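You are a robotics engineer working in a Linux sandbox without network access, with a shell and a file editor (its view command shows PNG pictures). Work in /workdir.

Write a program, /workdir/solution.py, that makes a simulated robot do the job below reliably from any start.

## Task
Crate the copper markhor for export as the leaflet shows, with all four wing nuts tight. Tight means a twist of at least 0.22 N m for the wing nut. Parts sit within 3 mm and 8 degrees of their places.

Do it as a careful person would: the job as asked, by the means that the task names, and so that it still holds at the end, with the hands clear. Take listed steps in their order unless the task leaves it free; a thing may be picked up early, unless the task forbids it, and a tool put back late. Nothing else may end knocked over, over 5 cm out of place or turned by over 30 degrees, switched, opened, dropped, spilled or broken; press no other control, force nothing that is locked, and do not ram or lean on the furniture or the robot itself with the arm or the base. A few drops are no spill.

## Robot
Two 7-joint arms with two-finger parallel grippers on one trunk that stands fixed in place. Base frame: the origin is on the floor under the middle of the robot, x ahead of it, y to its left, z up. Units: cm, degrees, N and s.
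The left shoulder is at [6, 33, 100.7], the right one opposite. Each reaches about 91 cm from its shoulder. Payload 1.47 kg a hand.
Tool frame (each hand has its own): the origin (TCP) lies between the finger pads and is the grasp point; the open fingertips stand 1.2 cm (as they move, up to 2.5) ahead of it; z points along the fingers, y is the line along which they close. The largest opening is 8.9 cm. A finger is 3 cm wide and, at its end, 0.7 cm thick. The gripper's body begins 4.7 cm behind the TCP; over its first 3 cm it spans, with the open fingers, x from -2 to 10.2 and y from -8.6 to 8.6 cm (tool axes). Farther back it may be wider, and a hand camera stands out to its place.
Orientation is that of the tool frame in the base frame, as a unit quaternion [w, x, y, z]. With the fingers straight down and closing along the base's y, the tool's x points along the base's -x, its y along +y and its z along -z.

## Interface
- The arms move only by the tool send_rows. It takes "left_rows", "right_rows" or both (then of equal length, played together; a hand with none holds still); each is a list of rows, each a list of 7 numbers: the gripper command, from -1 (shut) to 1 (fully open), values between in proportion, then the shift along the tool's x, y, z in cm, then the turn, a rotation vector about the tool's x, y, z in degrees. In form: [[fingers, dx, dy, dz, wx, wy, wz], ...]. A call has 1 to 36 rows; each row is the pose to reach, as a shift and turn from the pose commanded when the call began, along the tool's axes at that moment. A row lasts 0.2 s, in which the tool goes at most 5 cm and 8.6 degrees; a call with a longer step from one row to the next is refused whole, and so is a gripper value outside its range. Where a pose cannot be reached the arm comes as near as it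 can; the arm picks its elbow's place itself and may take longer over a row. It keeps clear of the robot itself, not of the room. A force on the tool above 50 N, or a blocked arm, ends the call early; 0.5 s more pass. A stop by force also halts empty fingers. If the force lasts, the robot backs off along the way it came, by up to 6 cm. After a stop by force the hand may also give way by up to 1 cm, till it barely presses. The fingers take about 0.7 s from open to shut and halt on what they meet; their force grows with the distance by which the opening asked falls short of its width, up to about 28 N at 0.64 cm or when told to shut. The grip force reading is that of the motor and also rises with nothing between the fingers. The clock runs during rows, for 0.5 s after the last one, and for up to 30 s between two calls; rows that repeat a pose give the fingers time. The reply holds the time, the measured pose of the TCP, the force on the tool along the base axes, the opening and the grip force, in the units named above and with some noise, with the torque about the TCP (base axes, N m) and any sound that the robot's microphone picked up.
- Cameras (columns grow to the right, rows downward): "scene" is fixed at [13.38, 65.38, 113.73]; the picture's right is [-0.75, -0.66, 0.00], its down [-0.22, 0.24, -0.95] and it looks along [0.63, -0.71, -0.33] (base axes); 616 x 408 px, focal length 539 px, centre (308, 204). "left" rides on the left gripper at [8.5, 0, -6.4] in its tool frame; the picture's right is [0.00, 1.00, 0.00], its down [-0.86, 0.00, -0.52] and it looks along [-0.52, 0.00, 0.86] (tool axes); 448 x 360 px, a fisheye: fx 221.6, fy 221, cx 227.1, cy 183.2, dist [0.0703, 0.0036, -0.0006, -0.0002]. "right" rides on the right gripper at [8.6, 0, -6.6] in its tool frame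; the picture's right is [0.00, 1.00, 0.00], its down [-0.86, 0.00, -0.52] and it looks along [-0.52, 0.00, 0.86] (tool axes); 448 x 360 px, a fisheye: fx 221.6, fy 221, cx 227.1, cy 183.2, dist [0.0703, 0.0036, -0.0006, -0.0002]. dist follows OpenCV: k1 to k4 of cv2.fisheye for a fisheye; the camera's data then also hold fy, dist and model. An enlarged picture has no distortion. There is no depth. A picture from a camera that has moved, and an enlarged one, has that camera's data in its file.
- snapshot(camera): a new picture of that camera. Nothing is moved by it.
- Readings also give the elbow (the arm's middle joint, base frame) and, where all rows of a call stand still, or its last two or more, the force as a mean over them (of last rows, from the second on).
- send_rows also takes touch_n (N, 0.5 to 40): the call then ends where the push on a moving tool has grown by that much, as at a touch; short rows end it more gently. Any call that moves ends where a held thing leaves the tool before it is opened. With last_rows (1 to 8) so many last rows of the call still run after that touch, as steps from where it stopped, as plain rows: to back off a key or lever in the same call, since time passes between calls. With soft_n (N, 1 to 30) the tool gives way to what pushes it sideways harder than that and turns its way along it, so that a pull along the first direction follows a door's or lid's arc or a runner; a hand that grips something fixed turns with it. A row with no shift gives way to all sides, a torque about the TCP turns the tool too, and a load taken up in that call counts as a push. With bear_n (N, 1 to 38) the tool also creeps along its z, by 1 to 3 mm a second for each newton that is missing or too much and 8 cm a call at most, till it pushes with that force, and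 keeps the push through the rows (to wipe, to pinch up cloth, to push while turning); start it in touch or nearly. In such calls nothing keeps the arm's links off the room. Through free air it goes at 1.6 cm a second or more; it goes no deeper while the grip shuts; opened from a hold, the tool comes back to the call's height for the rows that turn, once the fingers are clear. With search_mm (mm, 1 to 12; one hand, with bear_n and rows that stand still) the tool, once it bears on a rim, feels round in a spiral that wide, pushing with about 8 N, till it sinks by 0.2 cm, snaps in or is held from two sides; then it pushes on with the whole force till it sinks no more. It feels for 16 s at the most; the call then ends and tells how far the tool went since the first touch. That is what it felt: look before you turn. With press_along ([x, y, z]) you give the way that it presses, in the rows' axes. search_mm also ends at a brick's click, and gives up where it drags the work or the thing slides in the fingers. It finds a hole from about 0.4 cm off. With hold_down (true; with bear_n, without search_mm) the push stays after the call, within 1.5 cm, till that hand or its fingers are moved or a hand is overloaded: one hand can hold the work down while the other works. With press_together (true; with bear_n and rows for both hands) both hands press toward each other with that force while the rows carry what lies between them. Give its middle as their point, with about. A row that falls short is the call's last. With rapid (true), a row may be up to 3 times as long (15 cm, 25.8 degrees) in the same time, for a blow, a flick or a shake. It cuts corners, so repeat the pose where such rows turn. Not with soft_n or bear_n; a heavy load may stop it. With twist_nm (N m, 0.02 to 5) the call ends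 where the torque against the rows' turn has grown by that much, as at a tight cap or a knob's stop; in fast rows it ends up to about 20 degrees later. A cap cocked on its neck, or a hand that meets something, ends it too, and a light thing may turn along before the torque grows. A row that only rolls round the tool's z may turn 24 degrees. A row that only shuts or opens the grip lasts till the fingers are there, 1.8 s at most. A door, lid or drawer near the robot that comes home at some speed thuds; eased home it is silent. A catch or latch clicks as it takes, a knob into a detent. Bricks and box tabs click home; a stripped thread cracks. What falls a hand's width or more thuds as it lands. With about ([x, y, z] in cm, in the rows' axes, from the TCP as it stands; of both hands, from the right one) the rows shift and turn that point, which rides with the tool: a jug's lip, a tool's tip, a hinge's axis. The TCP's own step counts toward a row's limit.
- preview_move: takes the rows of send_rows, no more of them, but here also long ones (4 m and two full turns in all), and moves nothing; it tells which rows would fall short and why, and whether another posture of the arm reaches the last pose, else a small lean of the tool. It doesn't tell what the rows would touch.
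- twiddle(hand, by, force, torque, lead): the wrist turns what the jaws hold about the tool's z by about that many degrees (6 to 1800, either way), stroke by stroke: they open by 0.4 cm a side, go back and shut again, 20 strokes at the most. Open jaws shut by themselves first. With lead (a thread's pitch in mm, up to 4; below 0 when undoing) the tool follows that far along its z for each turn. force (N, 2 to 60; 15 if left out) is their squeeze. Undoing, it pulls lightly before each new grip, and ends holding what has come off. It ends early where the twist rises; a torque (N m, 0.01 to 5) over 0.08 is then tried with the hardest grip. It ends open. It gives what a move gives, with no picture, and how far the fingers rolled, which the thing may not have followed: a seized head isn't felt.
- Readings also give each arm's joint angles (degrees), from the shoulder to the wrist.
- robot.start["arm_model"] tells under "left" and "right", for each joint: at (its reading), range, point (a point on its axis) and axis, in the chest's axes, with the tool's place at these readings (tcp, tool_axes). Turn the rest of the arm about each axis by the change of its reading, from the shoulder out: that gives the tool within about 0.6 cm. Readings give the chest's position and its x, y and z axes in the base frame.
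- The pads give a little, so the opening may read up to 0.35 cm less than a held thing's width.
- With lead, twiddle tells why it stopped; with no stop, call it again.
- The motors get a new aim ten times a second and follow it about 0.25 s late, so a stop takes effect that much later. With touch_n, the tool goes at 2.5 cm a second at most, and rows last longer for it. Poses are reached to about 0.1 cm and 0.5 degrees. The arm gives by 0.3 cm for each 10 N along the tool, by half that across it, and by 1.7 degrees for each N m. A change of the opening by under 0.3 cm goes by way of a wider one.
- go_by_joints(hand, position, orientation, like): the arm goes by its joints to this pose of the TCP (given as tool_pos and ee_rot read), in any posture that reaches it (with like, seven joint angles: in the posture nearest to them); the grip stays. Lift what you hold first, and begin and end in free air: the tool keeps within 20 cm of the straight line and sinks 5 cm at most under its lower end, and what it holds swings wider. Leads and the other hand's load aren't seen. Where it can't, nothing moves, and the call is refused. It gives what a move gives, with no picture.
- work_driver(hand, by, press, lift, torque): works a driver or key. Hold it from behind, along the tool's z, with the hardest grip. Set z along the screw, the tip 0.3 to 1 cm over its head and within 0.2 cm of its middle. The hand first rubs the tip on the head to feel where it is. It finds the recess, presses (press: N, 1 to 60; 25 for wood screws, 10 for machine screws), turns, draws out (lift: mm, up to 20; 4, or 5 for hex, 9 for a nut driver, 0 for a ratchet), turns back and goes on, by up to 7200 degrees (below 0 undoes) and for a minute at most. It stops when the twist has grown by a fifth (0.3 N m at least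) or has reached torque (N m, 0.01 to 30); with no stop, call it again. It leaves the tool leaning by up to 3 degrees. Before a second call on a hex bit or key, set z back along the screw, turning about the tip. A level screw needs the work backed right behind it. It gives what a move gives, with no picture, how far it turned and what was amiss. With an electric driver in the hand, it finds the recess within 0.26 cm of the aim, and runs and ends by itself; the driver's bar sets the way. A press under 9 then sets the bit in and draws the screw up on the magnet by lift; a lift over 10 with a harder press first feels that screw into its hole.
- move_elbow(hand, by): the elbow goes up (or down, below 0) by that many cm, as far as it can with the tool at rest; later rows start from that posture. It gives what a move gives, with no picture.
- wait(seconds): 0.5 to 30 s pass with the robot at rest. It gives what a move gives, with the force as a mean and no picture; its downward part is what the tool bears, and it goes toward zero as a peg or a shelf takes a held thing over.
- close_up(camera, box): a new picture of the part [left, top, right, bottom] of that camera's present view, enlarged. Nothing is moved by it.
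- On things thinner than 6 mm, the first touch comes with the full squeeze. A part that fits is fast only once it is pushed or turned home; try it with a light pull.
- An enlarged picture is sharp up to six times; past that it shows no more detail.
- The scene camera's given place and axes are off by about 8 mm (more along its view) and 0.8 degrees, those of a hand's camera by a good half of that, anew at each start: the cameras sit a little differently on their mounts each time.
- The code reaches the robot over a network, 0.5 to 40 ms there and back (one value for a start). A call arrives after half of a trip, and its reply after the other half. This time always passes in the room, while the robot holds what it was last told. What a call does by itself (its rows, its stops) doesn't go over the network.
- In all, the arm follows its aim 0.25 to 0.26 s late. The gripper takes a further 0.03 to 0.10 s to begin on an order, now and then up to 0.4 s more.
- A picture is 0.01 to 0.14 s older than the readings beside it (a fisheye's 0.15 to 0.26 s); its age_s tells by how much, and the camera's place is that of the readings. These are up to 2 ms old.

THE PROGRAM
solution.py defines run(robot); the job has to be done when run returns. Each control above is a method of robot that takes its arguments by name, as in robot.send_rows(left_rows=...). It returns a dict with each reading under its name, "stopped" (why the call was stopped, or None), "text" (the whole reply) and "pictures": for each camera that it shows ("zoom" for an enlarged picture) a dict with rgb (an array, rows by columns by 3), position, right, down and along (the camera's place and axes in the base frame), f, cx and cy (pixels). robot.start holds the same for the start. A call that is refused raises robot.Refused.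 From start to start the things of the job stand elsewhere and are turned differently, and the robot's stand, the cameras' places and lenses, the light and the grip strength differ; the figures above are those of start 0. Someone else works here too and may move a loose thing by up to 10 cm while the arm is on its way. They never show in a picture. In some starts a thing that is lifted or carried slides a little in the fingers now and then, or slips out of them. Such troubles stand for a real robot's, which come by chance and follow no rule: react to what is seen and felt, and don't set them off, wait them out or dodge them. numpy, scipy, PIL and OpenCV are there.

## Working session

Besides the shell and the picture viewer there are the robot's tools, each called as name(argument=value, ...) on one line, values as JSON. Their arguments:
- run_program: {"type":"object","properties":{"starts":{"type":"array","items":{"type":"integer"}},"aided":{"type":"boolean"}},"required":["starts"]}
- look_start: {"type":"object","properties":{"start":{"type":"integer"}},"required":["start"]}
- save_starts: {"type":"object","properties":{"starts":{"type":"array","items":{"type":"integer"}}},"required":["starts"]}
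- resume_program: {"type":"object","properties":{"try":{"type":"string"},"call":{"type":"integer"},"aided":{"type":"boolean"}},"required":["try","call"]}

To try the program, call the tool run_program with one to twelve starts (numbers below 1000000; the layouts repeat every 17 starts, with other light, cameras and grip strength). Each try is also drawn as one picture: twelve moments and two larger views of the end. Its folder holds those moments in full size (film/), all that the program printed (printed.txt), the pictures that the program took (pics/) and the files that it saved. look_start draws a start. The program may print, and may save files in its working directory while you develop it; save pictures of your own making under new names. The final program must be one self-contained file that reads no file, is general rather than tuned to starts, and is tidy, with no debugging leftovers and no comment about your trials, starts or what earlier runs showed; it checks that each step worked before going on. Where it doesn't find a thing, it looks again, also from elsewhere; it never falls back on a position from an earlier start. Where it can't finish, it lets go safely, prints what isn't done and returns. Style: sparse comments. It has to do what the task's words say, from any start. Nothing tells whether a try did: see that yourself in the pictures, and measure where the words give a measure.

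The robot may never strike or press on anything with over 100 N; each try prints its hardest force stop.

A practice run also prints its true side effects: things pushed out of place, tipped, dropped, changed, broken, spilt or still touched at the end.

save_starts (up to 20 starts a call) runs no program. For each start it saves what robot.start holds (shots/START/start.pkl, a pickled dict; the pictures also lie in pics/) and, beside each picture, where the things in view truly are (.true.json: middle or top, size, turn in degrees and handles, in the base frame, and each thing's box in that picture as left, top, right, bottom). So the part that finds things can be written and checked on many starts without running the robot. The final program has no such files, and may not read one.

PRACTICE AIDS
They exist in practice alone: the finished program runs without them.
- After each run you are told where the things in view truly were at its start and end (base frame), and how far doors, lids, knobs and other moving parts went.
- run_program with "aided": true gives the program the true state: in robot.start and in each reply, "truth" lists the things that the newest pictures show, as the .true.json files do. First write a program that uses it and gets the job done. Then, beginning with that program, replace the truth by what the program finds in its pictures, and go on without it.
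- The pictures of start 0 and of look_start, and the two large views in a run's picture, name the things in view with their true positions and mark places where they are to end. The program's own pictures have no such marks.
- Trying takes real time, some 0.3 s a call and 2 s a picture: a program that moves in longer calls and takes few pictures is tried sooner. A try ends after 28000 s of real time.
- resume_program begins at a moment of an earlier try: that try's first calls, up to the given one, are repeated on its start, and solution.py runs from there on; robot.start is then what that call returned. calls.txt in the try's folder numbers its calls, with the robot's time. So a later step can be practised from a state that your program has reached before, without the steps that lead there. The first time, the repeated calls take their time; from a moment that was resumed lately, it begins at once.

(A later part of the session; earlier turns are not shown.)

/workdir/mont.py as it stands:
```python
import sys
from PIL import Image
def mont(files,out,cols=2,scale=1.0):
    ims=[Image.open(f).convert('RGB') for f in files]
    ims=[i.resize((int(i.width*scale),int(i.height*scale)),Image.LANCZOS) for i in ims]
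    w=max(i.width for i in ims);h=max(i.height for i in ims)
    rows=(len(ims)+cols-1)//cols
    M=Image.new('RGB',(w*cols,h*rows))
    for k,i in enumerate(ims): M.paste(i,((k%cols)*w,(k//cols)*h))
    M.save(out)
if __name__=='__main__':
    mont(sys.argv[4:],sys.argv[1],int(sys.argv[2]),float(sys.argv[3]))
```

```bash
cd /workdir && cat src/f_bench.py
```

```text
# ---------------------------------------------------------------- the bench: looking, picking, placing

ON_TABLE = (0.6, 0.6, 0.05, 0, 0, 5)
MARKHOR_REST = pose((0, 0, 2.0)) @ inverse(pose(turn=(5.66, 3.03, 0)))
COUNTS = {"lid": 1, "foam": 1, "markhor": 1, "post": 4, "long slat": 4, "short slat": 4, "wing nut": 4}
LEAST_SCORE = {"pallet": 0.25, "lid": 0.3, "foam": 0.3, "markhor": 0.5, "post": 0.3, "long slat": 0.48,
               "short slat": 0.5, "wing nut": 0.12}
STALK = as_boxes([[7.3, 10.6, -1.7, 1.7, -10.5, -6], [3, 8, -0.8, 0.8, -13, -8.3]])


class Grip:
    """The tool's pose in a thing's axes. With a skew, the thing tips into the jaws as they shut."""

    def __init__(self, arm, point, width, tilt=0, cost=0, spread=1.2, azimuth=0, lean=0, skew=None):
        self.arm, self.width, self.opening, self.cost = arm, width, min(width + spread, OPEN), cost
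        self.hold = moved(pointing(azimuth, tilt, lean), point) @ pose((0, 0, -fingertip(width)))
        self.skew = np.eye(4) if skew is None else skew


class Bench:
    def __init__(self, robot):
        self.rig = Rig(robot)
        self.left, self.right = self.rig.arms["left"], self.rig.arms["right"]
        self.table = None
        self.crate = None
        self.loose, self.built, self.held = [], [], None

    def things(self, but=None):
        fitted = [Thing(kind, self.crate @ place) for kind, place in self.built]
        return [t for t in (Thing("pallet", self.crate), *fitted, *self.loose) if t is not but]

    def screens(self, near, but=None):
        return [(t.shape.boxes, t.pose) for t in self.things(but) if apart(t.pose, near) < 22]

    def above(self, T, height=19):
        return lifted(T, max(self.table + height - T[2, 3], 0))

    def rise(self, arm):
        if arm.pose[2, 3] < self.table + 18:
            arm.travel(self.within_reach(arm, self.above(arm.pose)))

    def within_reach(self, arm, T):
        while arm.spare(T) < 0.8:
            T = moved(T, unit(arm.shoulder - T[:3, 3]) * [0.5, 0.5, 0])
        return T

    def park(self, arm):
        rest = moved(pointing(0, 10), arm.shoulder + [38, 9 * arm.sign, 2])
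        if apart(arm.pose, rest) > 2:
            if self.table:
                self.rise(arm)
            arm.swing(rest)

    def fly(self, arm, goal, opening=OPEN):
        """Takes the empty hand to the pose, by way of free air."""
        self.park(self.right if arm is self.left else self.left)
        self.rise(arm)
        high = self.within_reach(arm, self.above(goal))
        arm.swing(high)
        if abs(arm.width - opening) > 0.15:
            arm.jaws(opening)
        if apart(high, goal) > 0.1:
            arm.travel(goal)

    def top_view(self, arm, x, y, height=36):
        self.fly(arm, self.within_reach(arm, arm.viewpoint((x, y, self.table), height, 0)))
        self.rig.rest()
        return arm.camera.take()

    # finding things

    def find_pallet(self):
        """Finds the pallet and the table's height."""
        self.park(self.left)
        arm, views = self.right, []
        for x, y in (66, -12), (54, 2), (74, -28), (70, 10):
            arm.swing(moved(pointing(0, 31), (x, y, arm.shoulder[2])))
            self.rig.rest()
            views.append(arm.camera.take())
            if len(views) < 2:
                continue
            chart = Chart(views, (72, -4), (26, 30), 0.3)
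            score, T = max((chart.candidates("pallet", arm.shoulder[2] - drop, 1)[0] for drop in np.arange(21, 33, 1.5)),
                           key=lambda found: found[0])
            note("pallet", score, T)  #D
            if score > LEAST_SCORE["pallet"]:
                self.table, self.crate = T[2, 3], flat(*T[:3, 3], wrap(yaw_of(T), 180))
                return
        raise Trouble("the pallet was not found")

    def calibrate(self, arm):
        """Learns how the hand's camera sits, and its colours, from the pallet."""
        pallet, views = SHAPES["pallet"], []
        for azimuth, tilt, lean in (0, 31, 0), (0, 52, 0), (-50, 35, 0), (50, 20, -22), (-20, 45, 15), (25, 40, 0):
            T = arm.viewpoint(apply(self.crate, (0, 0, 3)), 28, arm.sign * azimuth, tilt, arm.sign * lean)
            self.fly(arm, self.within_reach(arm, T))
            self.rig.rest()
            views.append(arm.camera.take(apply(self.crate, 0.8 * pallet.corners)))
            if len(views) < 4:
                continue
            arm.camera.error, T = np.eye(4), self.crate
            for reach in 1.3, 0.4:
                T, share = fit(pallet, T, views, (1, 1, 1, 0, 0, 2), reach, mount=(0.6, 0.6, 1, 0.6, 0.6, 0.6))
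            note("calibrate", arm.side, T, share, arm.camera.error)  #D
            if share > 0.75:
                self.table, self.crate = T[2, 3], T
                deck = apply(T, np.dstack([*np.mgrid[-4:5, -6:7], np.full((9, 13), FLOOR)]))
                colour = np.median(views[0].sample(views[0].pixels(deck)).reshape(-1, 3), 0)
                arm.camera.gain = arm.camera.gain * np.float32([185, 158, 98]) / colour
                return
        raise Trouble(f"the {arm.side} camera could not be set up on the pallet")

    def overlaps(self, thing, others):
        if thing.kind == "markhor":
            return False
        shape = thing.shape
        inner = apply(thing.pose, shape.bounds.mean(0) + 0.6 * (shape.edges[:, :3] - shape.bounds.mean(0)))
        for other in others:
            if other.kind == "markhor":
                inside = norm((apply(other.pose, other.shape.balls[:, :3]) - thing.middle)[:, :2]).min() < 1
            else:
                footprint = as_boxes([*other.shape.bounds[:, 0], *other.shape.bounds[:, 1], -20, 20])
                inside = np.mean(depth_in(apply(inverse(other.pose), inner), footprint) > -0.5) > 0.3
            if inside:
                return True
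        return False

    def missing(self, kind):
        return COUNTS[kind] - sum(t.kind == kind for t in self.things())

    def collect(self, views, kinds, middle, half):
        """Adds the missing things of these kinds that the views show."""
        charts = {}
        for kind in kinds:
            if not self.missing(kind):
                continue
            cell = {"wing nut": 0.1, "lid": 0.3, "markhor": 0.25}.get(kind, 0.15)
            chart = charts.setdefault(cell, Chart(views, middle, half, cell))
            rest = MARKHOR_REST if kind == "markhor" else np.eye(4)
            for score, T in chart.candidates(kind, self.table + rest[2, 3], 18):
                thing = Thing(kind, lifted(T, -rest[2, 3]) @ rest)
                if score < LEAST_SCORE[kind] or not self.missing(kind):
                    break
                if self.overlaps(thing, self.things()):
                    continue
                thing.pose, share = fit(thing.shape, thing.pose, views, ON_TABLE, 0.4)
                note("found", kind, score, share, thing.pose)  #D
                if share > 0.36:
                    self.loose.append(thing)

    def survey(self, arm, kinds, x, y, half):
        spots = (-0.45, 0.2), (0.35, 0.2), (0, -0.45), (0, 0.7), (-0.7, -0.5), (0.6, -0.5)
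        views = []
        for dx, dy in spots:
            views.append(self.top_view(arm, x + dx * half[0], y + arm.sign * dy * half[1]))
            if len(views) % 3 == 0:
                self.collect(views, kinds, (x, y), half)
                if not any(self.missing(kind) for kind in kinds):
                    return

    def check(self, arm, thing, reach=0.6):
        """Measures a loose thing from where the hand is; tells whether it is still there."""
        self.rig.rest()
        view = arm.camera.take(apply(thing.pose, thing.shape.corners))
        T, share = fit(thing.shape, thing.pose, [view], ON_TABLE, reach, self.screens(thing.pose, thing))
        note("check", thing.kind, share, inverse(thing.pose) @ T)  #D
        show(view, thing.kind, T)  #D
        if share > 0.5:
            thing.pose = T
        return share > 0.5

    def crate_shape(self):
        shape = SHAPES["pallet"]
        for kind, place in self.built:
            if kind != "markhor" and kind != "wing nut":
                shape = shape.joined(SHAPES[kind], place, seen=kind in ("post", "lid"))
        return shape

    def measure_crate(self, arm, view=None):
        shape = self.crate_shape()
        view = view or arm.camera.take(apply(self.crate, shape.corners))
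        screens = [(self.held.shape.boxes, self.held.pose)] if self.held else []
        T, share = fit(shape, self.crate, [view], (0.5, 0.5, 0.1, 0, 0, 2), 0.5, screens)
        note("crate", arm.side, share, T)  #D
        show(view, shape, T, screens)  #D
        if share < 0.5:
            raise Trouble("the crate is not where it was")
        self.crate = T

    def measure_held(self, arm, thing, hold, slack):
        """How the tool now sits on the thing that it holds."""
        if arm.width < 0.08:
            raise Trouble(f"the {thing.kind} slipped out")
        guess = arm.pose @ inverse(hold)
        view = arm.camera.take(apply(guess, thing.shape.corners))
        T, share = fit(thing.shape, guess, [view], slack, 0.6)
        note("held", thing.kind, share, inverse(guess) @ T, arm.width)  #D
        show(view, thing.kind, T)  #D
        if share < 0.4:
            raise Trouble(f"the {thing.kind} is not seen in the hand")
        thing.pose = T
        return inverse(T) @ arm.pose

    # handling

    def room(self, tool, width, but=None):
        """The gap between the gripper and everything else, on its way down to this pose."""
        boxes = np.r_[gripper_boxes(width), STALK]
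        pads = np.array([corner for box in boxes for corner in itertools.product(*box)])
        gap = apply(tool, pads)[:, 2].min() - self.table + 0.3
        balls = np.concatenate([np.c_[apply(t.pose, t.shape.hull[:, :3]), t.shape.hull[:, 3]] for t in self.things(but)])
        balls = balls[norm(balls[:, :2] - tool[:2, 3]) < 15]
        for rise in 0, 1.5, 3, 5:
            near = balls[balls[:, 2] > tool[2, 3] + rise - 5]
            if len(near):
                depth = depth_in(apply(inverse(lifted(tool, rise)), near[:, :3]), boxes)
                gap = min(gap, -(depth + near[:, 3]).max())
        return gap

    def choose(self, thing, grips, goals, rise=2):
        """The best of the grips, and of the goals for the thing; turns its axes to suit the grip."""
        best = -np.inf, None
        for grip in sorted(grips, key=lambda grip: grip.cost):
            if 0.7 - grip.cost <= best[0]:
                break
            arm = grip.arm
            for turn in range(0, 360, thing.shape.period):
                start = thing.pose @ flat(yaw=turn) @ grip.skew @ grip.hold
                if arm.spare(start) < 0.8 or abs(arm.roll(start)) > 150:
                    continue
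                room = self.room(start, grip.opening, thing)
                for goal in goals:
                    end = goal @ grip.hold
                    if room - grip.cost > best[0] and arm.spare(lifted(end, rise)) > 0.8 and abs(arm.roll(end)) < 150:
                        least = min(room, self.room(end, grip.width + 0.8, thing) + 0.2, 0.7)
                        merit = least - grip.cost - (abs(arm.roll(start)) + abs(arm.roll(end))) / 3000
                        if least > -0.1 and merit > best[0]:
                            best = merit, (turn, grip, goal)
        if best[1] is None:
            raise Trouble(f"there is no way to grip the {thing.kind}")
        turn, grip, goal = best[1]
        note("choose", thing.kind, grip.arm.side, grip.skew @ grip.hold, goal, best[0] + grip.cost)  #D
        thing.pose = thing.pose @ flat(yaw=turn)
        return grip, goal

    def pick(self, thing, grip):
        """Grips the thing and lifts it; gives the tool's pose in the thing's axes."""
        arm, hold = grip.arm, grip.skew @ grip.hold
        self.fly(arm, self.within_reach(arm, thing.pose @ hold @ pose((0, 0, -6))), grip.opening)
        if not self.check(arm, thing):
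            raise Trouble(f"the {thing.kind} is not where it was")
        goal = thing.pose @ hold
        before = goal @ pose((0, 0, -3))
        arm.travel(before)
        arm.settle(before, within=0.1)
        if arm.push(goal, 5) > 0.3:
            raise Trouble(f"the fingers met something at the {thing.kind}")
        arm.jaws(0)
        note("gripped", thing.kind, arm.width, inverse(goal) @ arm.pose, arm.read("contact_force"))  #D
        if not abs(arm.width - grip.width) < 0.15 + 0.1 * grip.width:
            raise Trouble(f"the {thing.kind} was not gripped")
        hold, self.held = inverse(thing.pose @ grip.skew) @ arm.pose, thing
        arm.travel(lifted(arm.pose, 2), 1.5)
        return hold

    def carry(self, arm, thing, hold, goal):
        """Takes the held thing to its goal pose, passing over the rods."""
        height = self.table + ROD_TOP + 1.5 - thing.shape.bounds[0, 2] + hold[2, 3]
        if norm((arm.pose - goal @ hold)[:2, 3]) > 1:
            for T in arm.pose, goal @ hold:
                arm.travel(self.within_reach(arm, lifted(T, max(height - T[2, 3], 0))))
        if apart(arm.pose, goal @ hold) > 0.3:
            arm.travel(goal @ hold)

    def release(self, arm, opening):
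        self.held = None
        arm.jaws(opening)
        arm.travel(lifted(arm.pose, 3), 1.5)

    def seat(self, arm, thing, hold, place, entry, slack, force=5):
        """Lowers the held thing to its place; from the entry height on it has to fit closely."""
        for _ in range(4):
            self.carry(arm, thing, hold, lifted(self.crate @ place, entry + 0.6))
            self.rig.rest()
            hold = self.measure_held(arm, thing, hold, slack)
            self.measure_crate(arm)
            goal = self.crate @ place @ hold
            top = lifted(goal, entry)
            arm.settle(lifted(top, 0.3), inverse(hold)[:3, 3])
            note("aim", (arm.pose @ inverse(hold) - top @ inverse(hold))[:3, 3], turn_of(arm.pose @ inverse(top)))  #D
            if entry > 1.5 and arm.push(lifted(top, -1.2), 3) > 0.8:
                note("caught", arm.pose[:3, 3] - top[:3, 3], arm.read("contact_force"))  #D
                down = [float(v) for v in -arm.pose[2, :3]]
                arm.send([[arm.grip] + [0] * 6] * 3, bear_n=3, search_mm=3, press_along=down)
                note("searched", arm.pose[:3, 3] - top[:3, 3], arm.read("contact_force"))  #D
            if entry <= 1.5 or arm.pose[2, 3] < top[2, 3] - 0.4:
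                inward = -0.12 * np.sign(place[:3, 3]) * [1, 1, 0] * (thing.kind == "post")
                arm.push(moved(goal, self.crate[:3, :3] @ inward + [0, 0, -0.5]), force)
                note("down", arm.pose[:3, 3] - goal[:3, 3], arm.read("contact_force"))  #D
                if arm.pose[2, 3] < goal[2, 3] + 0.25:
                    return
            arm.travel(lifted(arm.pose, top[2, 3] + 0.6 - arm.pose[2, 3]), 2)
        raise Trouble(f"the {thing.kind} does not go into its place")

    def confirm(self, arm, thing, place):
        """Looks whether the thing sits in its place, and counts it as built."""
        goal = self.crate @ place
        self.rig.rest()
        view = arm.camera.take(apply(goal, thing.shape.corners))
        T, share = fit(thing.shape, goal, [view], (0.1, 0.1, 0.5, 1, 1, 3), 0.5, self.screens(goal, thing))
        note("confirm", thing.kind, share, inverse(goal) @ T)  #D
        show(view, thing.kind, T, self.screens(goal, thing))  #D
        self.loose.remove(thing)
        self.built.append((thing.kind, place))

    def find_again(self, thing):
        self.held = None
        self.loose.remove(thing)
        x, y = thing.pose[:2, 3]
        self.survey(self.left if y > 0 else self.right, (thing.kind,), x, y, (20, 20))
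```

```bash
cd /workdir && cat src/g_job.py; cat rep.sh; cat tx.py; cat dv.py
```

```text
# ---------------------------------------------------------------- the job

FOAM_PLACE = flat(0, 0, FLOOR)
MARKHOR_PLACE = flat(0, -0.58, 5.6)


def grip_at(point, azimuth, tilt, lean, width):
    """The tool pose that has its fingertips at the point."""
    return moved(pointing(azimuth, tilt, lean), point) @ pose((0, 0, -fingertip(width)))


class Job(Bench):
    def look_round(self):
        self.find_pallet()
        x, y = self.crate[:2, 3]
        self.calibrate(self.left)
        self.survey(self.left, ("post", "long slat", "short slat"), x - 3, y + 27, (26, 22))
        self.calibrate(self.right)
        self.home = self.crate
        self.survey(self.right, ("foam", "markhor"), x - 15, y, (14, 24))
        self.survey(self.right, ("lid", "wing nut"), x - 3, y - 28, (24, 22))

    def first(self, kind):
        return next(t for t in self.loose if t.kind == kind)

    def lay_foam(self):
        foam = self.nearest("foam")
        grips = [Grip(self.right, (x, 0, 0.4 + 1.5 * sine(tilt)), 5.6, tilt, abs(x - 0.4) / 20 + tilt / 200, 1.0)
                 for x in np.arange(-3.5, 4, 0.5) for tilt in (10, 16, 22, 28)]
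        grip, _ = self.choose(foam, grips, [self.crate @ FOAM_PLACE])
        hold = self.pick(foam, grip)
        self.seat(grip.arm, foam, hold, FOAM_PLACE, 1.0, (0.5, 0.1, 0.5, 0.5, 5, 0.5), 4)
        self.release(grip.arm, 6.6)
        self.confirm(grip.arm, foam, FOAM_PLACE)

    def lay_markhor(self):
        goat = self.nearest("markhor")
        grips = [Grip(self.right, (-1.95, 4.37, -0.96 + 1.5 * sine(tilt)), 6.5, tilt, abs(tilt - 16) / 100, 1.3)
                 for tilt in (10, 16, 22)]
        grip, _ = self.choose(goat, grips, [self.crate @ MARKHOR_PLACE])
        hold = self.pick(goat, grip)
        self.seat(grip.arm, goat, hold, MARKHOR_PLACE, 1.0, (0.5, 0.5, 0.5, 8, 8, 8), 2.5)
        self.release(grip.arm, 7.5)
        self.confirm(grip.arm, goat, MARKHOR_PLACE)

    def move_both(self, shift, count, **options):
        t = np.arange(1, count + 1) / count
        rows = {f"{arm.side}_rows": [[arm.grip, *map(float, np.array(shift) @ arm.pose[:3, :3] * s), 0, 0, 0]
                                     for s in t * t * (3 - 2 * t)] for arm in (self.left, self.right)}
        return self.rig.call("send_rows", **rows, **options)

    def draw_near(self):
        """Lifts the pallet out of its cleats by two rods and sets it down within easy reach."""
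        holds = {self.left: grip_at((-ROD_X, ROD_Y, 6.5), -10, 0, 0, 0.6),
                 self.right: grip_at((ROD_X, -ROD_Y, 7), 14, 22, 0, 0.6)}
        goals = {}
        for arm, hold in holds.items():
            self.fly(arm, self.within_reach(arm, arm.viewpoint(apply(self.crate, (0, 0, 3)), 28, 0)), 3)
            self.rig.rest()
            self.measure_crate(arm)
            goals[arm] = self.crate @ hold
        for arm in self.right, self.left:
            arm.swing(self.within_reach(arm, lifted(goals[arm], 7)))
            arm.travel(goals[arm])
            arm.settle(goals[arm], within=0.08)
        self.left.grip = self.right.grip = -1
        self.move_both((0, 0, 0), 1)
        note("rods", self.left.width, self.right.width, self.left.read("contact_force"), self.right.read("contact_force"))
        self.move_both((0, 0, 1.3), 5)
        note("up", self.left.width, self.right.width, self.left.read("contact_force"), self.right.read("contact_force"))
        self.move_both((-18.2, 0, 0), 18)
        note("near", self.left.width, self.right.width, self.left.read("contact_force"), self.right.read("contact_force"))
        self.move_both((0, 0, -1.3), 8)
        note("down", self.left.width, self.right.width, self.left.read("contact_force"), self.right.read("contact_force"))
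        self.left.grip = self.right.grip = -0.3
        self.move_both((0, 0, 0), 1)
        self.move_both((0, 0, 7), 5)
        self.crate = moved(self.crate, (-18.2, 0, 0))
        arm = self.left
        self.fly(arm, arm.viewpoint(apply(self.crate, (0, 0, 3)), 28, 0))
        self.rig.rest()
        self.measure_crate(arm)
        T, share = fit(SHAPES["markhor"], self.crate @ MARKHOR_PLACE, [arm.camera.take(apply(self.crate @ MARKHOR_PLACE, SHAPES["markhor"].corners))], (0.5, 0.5, 0.1, 3, 3, 8), 0.6)
        note("lies", share, inverse(self.crate) @ T)

    def nearest(self, kind):
        self.wanted = min((t for t in self.loose if t.kind == kind), key=lambda t: apart(t.pose, self.crate))
        return self.wanted

    def set_post(self, corner):
        grips = [Grip(self.left, (0, 0, 5.2), 2.58, tilt, tilt / 200) for tilt in (0, 8, 15, 22, 30)]
        goals = [self.crate @ flat(*corner, FLOOR, turn) for turn in (0, 90, 180, 270)]
        post = self.nearest("post")
        grip, goal = self.choose(post, grips, goals, rise=10)
        arm, place = grip.arm, inverse(self.crate) @ goal
        hold = self.pick(post, grip)
        self.seat(arm, post, hold, place, ROD_TOP - FLOOR, (0.3, 0.05, 0.1, 0.3, 2, 0.5))
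        self.release(arm, 3.6)
        self.confirm(arm, post, place)

    def set_slat(self, kind, place):
        slat = self.nearest(kind)
        half = slat.shape.bounds[1, 0]
        grips = [Grip(self.left, (x, 0, 1.7), 0.59, 0, (half - x) / 30 + abs(lean) / 50, 1.4 + abs(lean) / 40,
                      skew=pose((0, 0, 2.4), (lean, 0, 0)) @ pose((0, 0, -2.4)))
                 for x in np.arange(half - 3.2, 0, -0.5) for lean in range(-48, 49, 4)]
        goals = [self.crate @ place @ flat(yaw=turn) for turn in (0, 180)]
        grip, goal = self.choose(slat, grips, goals, rise=8)
        arm, place = grip.arm, inverse(self.crate) @ goal
        hold = self.pick(slat, grip)
        self.seat(arm, slat, hold, place, LID_SEAT - place[2, 3], (0.3, 0.05, 0.3, 0.3, 2, 0.5))
        self.release(arm, 1.4)
        self.confirm(arm, slat, place)

    def look_at_crate(self, arm):
        self.fly(arm, self.within_reach(arm, arm.viewpoint(apply(self.crate, (0, 0, 5)), 28, 0)), arm.width)
        self.rig.rest()
        self.measure_crate(arm)

    def set_lid(self):
        lid = self.nearest("lid")
        self.look_at_crate(self.right)
        grips = [Grip(self.right, (3, 0, 0.95 + 1.5 * sine(abs(tilt)) + 2.0 * sine(abs(lean))), 2.72, tilt,
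                      abs(tilt) / 150 + abs(lean) / 40, 1.6, lean=lean)
                 for tilt in range(-30, 31, 10) for lean in range(-24, 25, 4)]
        goals = [self.crate @ flat(0, 0, LID_SEAT, turn) for turn in (90, -90)]
        grip, goal = self.choose(lid, grips, goals, rise=4)
        arm, place = grip.arm, inverse(self.crate) @ goal
        hold = self.pick(lid, grip)
        self.seat(arm, lid, hold, place, ROD_TOP - LID_SEAT, (0.3, 0.1, 0.2, 1, 2, 1))
        self.release(arm, 4.3)
        self.confirm(arm, lid, place)

    def set_nut(self, corner):
        arm, nut = self.right, self.nearest("wing nut")
        self.look_at_crate(arm)
        top = flat(*corner, ROD_TOP)
        facing = arm.bearing(apply(self.crate, top[:3, 3])) - yaw_of(self.crate)
        grips = [Grip(arm, (0, 0, 1.0), 0.26, 0, 0, 1.8)]
        grip, goal = self.choose(nut, grips, [self.crate @ top @ flat(yaw=facing + 145)])
        hold = self.pick(nut, grip)
        place = inverse(self.crate) @ goal
        self.carry(arm, nut, hold, lifted(goal, 0.6))
        self.rig.rest()
        hold = self.measure_held(arm, nut, hold, (0.3, 0.05, 0.1, 0.3, 2, 0.5))
        self.measure_crate(arm)
        goal = self.crate @ place @ hold
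        arm.settle(lifted(goal, 0.3), inverse(hold)[:3, 3])
        arm.push(lifted(goal, -0.8), 2.5)

        def tell(what):
            note(what, arm.pose[:3, 3] - goal[:3, 3], arm.roll(arm.pose), arm.width, arm.read("contact_force"), arm.read("wrist_torque"))
        tell("touch")
        stopped = arm.send([[-1, 0, 0, 0, 0, 0, 8.5 * k] for k in range(1, 37)], bear_n=3, twist_nm=0.2)
        tell("first")
        show(arm.camera.take(apply(nut.pose, 1.5 * nut.shape.corners)), "wing nut", arm.pose @ inverse(hold))
        note("pull", arm.push(lifted(arm.pose, 0.6), 3))
        tell("pulled")
        arm.send([[-1, 0, 0, 0, 0, 0, 0]] * 3, bear_n=1)
        self.held = None
        for stroke in range(20):
            arm.jaws(4.4)
            back = min(360, 165 - arm.roll(arm.pose))
            arm.send([[arm.grip, 0, 0, 0, 0, 0, -back * k / 15] for k in range(1, 16)])
            arm.jaws(0)
            tell("regrip")
            stopped = arm.send([[-1, 0, 0, 0, 0, 0, 10 * k] for k in range(1, 34)], bear_n=1.5, twist_nm=0.2)
            tell("stroke")
            if stopped:
                note(stopped)
                break
        self.rig.rest()
        tell("rest")
        for _ in range(6):
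            arm.send([[-1, 0, 0, 0, 0, 0, 1], [-1, 0, 0, 0, 0, 0, 1], [-1, 0, 0, 0, 0, 0, 1]])
            tell("step")
            if abs(arm.read("wrist_torque")[2]) > 0.35:
                break
        self.release(arm, 3)
        self.confirm(arm, nut, flat(*corner, LID_SEAT + LID_THICK, yaw_of(arm.pose) - yaw_of(self.crate)))

    def attempt(self, step, *arguments):
        for _ in range(3):
            try:
                step(*arguments)
                save_state(self)  #D
                return
            except Trouble as trouble:
                note("TROUBLE", trouble)  #D
                if self.held and "slipped" not in str(trouble):
                    raise
                self.find_again(self.wanted)

    def work(self):
        self.look_round()
        self.attempt(self.lay_foam)
        self.attempt(self.lay_markhor)
        self.draw_near()
        for corner in CORNERS[::-1]:
            self.attempt(self.set_post, corner)
        for z in FLOOR, FLOOR + TIER:
            for side in SIGNS:
                self.attempt(self.set_slat, "long slat", flat(side * ROD_X, 0, z, 90))
            for side in SIGNS:
                self.attempt(self.set_slat, "short slat", flat(0, side * ROD_Y, z))
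        self.attempt(self.set_lid)
        for corner in CORNERS[:1]:
            self.attempt(self.set_nut, corner)


#!/bin/bash
# notes of a run (default the newest), montage of its overlays
cd /workdir; d=$(ls -d runs/${1}* | tail -1); echo $d; grep -v "^[0-9]* found" $d/notes.txt | grep -E "${G:-.}" | tail -${T:-1000} | cut -c1-${W:-130}
ls $d/show/*.jpg >/dev/null 2>&1 && python3 mont.py tmp/a.png ${C:-4} ${S:-0.8} $(ls $d/show/*${F}*.jpg | tail -${N:-12})
import sys,glob,re
d=sorted(glob.glob('runs/'+sys.argv[1]+'*'))[-1]; a,b=int(sys.argv[2]),int(sys.argv[3]); side=sys.argv[4] if len(sys.argv)>4 else 'left'
keys=sys.argv[5].split(',') if len(sys.argv)>5 else ['tool_pos','joint angles']
for l in open(d+'/texts.txt'):
    n=int(l.split()[0])
    if a<=n<=b:
        P=l.strip().split(' | '); rest=[p for p in P[1:] if not re.match('(left|right)_|chest|(left|right) joints allow',p)]
        print(n,P[0].split()[1],P[0].split()[-1],*[p.split(': ')[1].replace(', ',',') for p in P for k in keys if p.startswith(side+'_'+k)],' '.join(rest)[:260])
import pickle,glob,time,json,sys
for f in('a_geom','b_parts','c_vision','d_find','e_arm'):
    try: exec(open(f'/workdir/src/{f}.py').read())
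    except FileNotFoundError: pass
np.set_printoptions(suppress=True,linewidth=170,precision=2)
def sheet(ims,cols,out='tmp/a.png',scale=1):
    h=max(i.shape[0] for i in ims);w=max(i.shape[1] for i in ims)
    M=np.zeros((h*((len(ims)+cols-1)//cols),w*cols,3),np.uint8)
    for k,i in enumerate(ims): M[k//cols*h:k//cols*h+i.shape[0],k%cols*w:k%cols*w+i.shape[1]]=i
    if scale!=1: M=cv2.resize(M,None,fx=scale,fy=scale,interpolation=cv2.INTER_AREA)
    cv2.imwrite(out,M[...,::-1])
class Cam:
    def __init__(s,name): s.error=np.eye(4); s.name=name; s.gain=np.ones(3,np.float32)
def load(run):
    L=pickle.load(open(run+'/log.pkl','rb')); C={k:Cam(k) for k in('left','right','scene')}; V=[]
    for P in L:
        v=View(P,C[P['cam']],[(gripper_boxes(w,.2),T) for w,T in P['tools'].values()]); v.P=P; V.append(v)
    return V,C
def overlay(v,things,screens=(),scale=1):
    im=cv2.resize(v.P['rgb'],None,fx=scale,fy=scale,interpolation=cv2.INTER_CUBIC)
    for S,T in things:
        X=apply(T,S.outline(apply(inverse(T),v.eye))[0]); X=X[v.shows(X,screens)]
        for u in (v.pixels(X)+.5)*scale-.5: cv2.circle(im,tuple(np.round(u*16).astype(int)),12,(255,0,255),-1,cv2.LINE_AA,4)
    return im
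def lv(f):
    d=pickle.load(open(f,'rb')); c=Cam(d['name']); c.error,c.gain=d['error'],d['gain']; v=View(d['P'],c,d['screens']); v.P=d['P']; v.given=d.get('given',v.given); return v
```

View /workdir/start0/pics/000_scene.png

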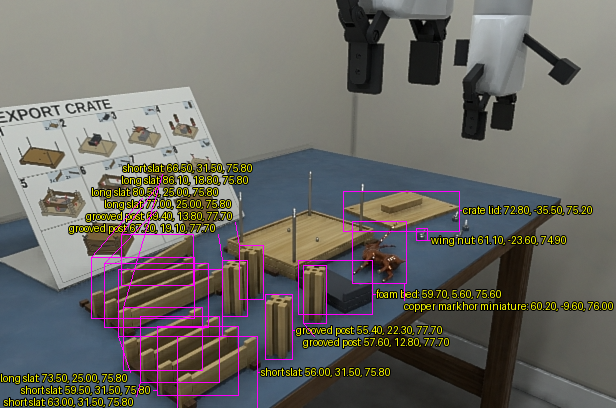

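```bash
cd /workdir && ls runs && ls runs/019* | head -40 && cat runs/019*/printed.txt | tail -20; nproc; free -g
```

```text
001_start0
003_start2
004_start0
005_start2
006_start0
007_start0
008_start0
009_start0
010_start3
011_start17
011_start18
011_start21
011_start23
011_start24
011_start26
011_start27
011_start30
011_start32
011_start33
012_start0
013_start0
014_start0
015_start0
016_start0
017_start0
018_start0
019_start1
019_start2
019_start3
019_start6
runs/019_start1:
calls.txt
film
film.png
notes.txt
pics
printed.txt
show
solution.py
start.pkl
state_113.pkl
state_180.pkl
state_208.pkl
state_259.pkl
state_285.pkl
state_87.pkl
texts.txt
views

runs/019_start2:
calls.txt
film
film.png
notes.txt
pics
printed.txt
show
solution.py
start.pkl
state_110.pkl
state_166.pkl
state_203.pkl
state_226.pkl
state_251.pkl
state_279.pkl
state_328.pkl
state_386.pkl
state_411.pkl
state_439.pkl
state_83.pkl
  File "solution.py", line 964, in seat
    arm.settle(lifted(top, 0.3), inverse(hold)[:3, 3])
    ~~~~~~~~~~^^^^^^^^^^^^^^^^^^^^^^^^^^^^^^^^^^^^^^^^
  File "solution.py", line 646, in settle
    self.send(rows + rows[-1:])
    ~~~~~~~~~^^^^^^^^^^^^^^^^^^
  File "solution.py", line 598, in send
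    return self.rig.call("send_rows", **{f"{self.side}_rows": rows}, **options)
           ~~~~~~~~~~~~~^^^^^^^^^^^^^^^^^^^^^^^^^^^^^^^^^^^^^^^^^^^^^^^^^^^^^^^
  File "solution.py", line 669, in call
    self.reading = getattr(self.robot, name)(**arguments)
                   ~~~~~~~~~~~~~~~~~~~~~~~~~^^^^^^^^^^^^^
  File "solution.py", line 1233, in f
    r=getattr(s.r,name)(**k); _N[0]+=1
           ~~~~~~~~~~~~^^
Refused: the rows must be a list of 1 to 36 entries
2
               total        used        free      shared  buff/cache   available
Mem:               3           0           3           0           0           3
Swap:              0           0           0
```

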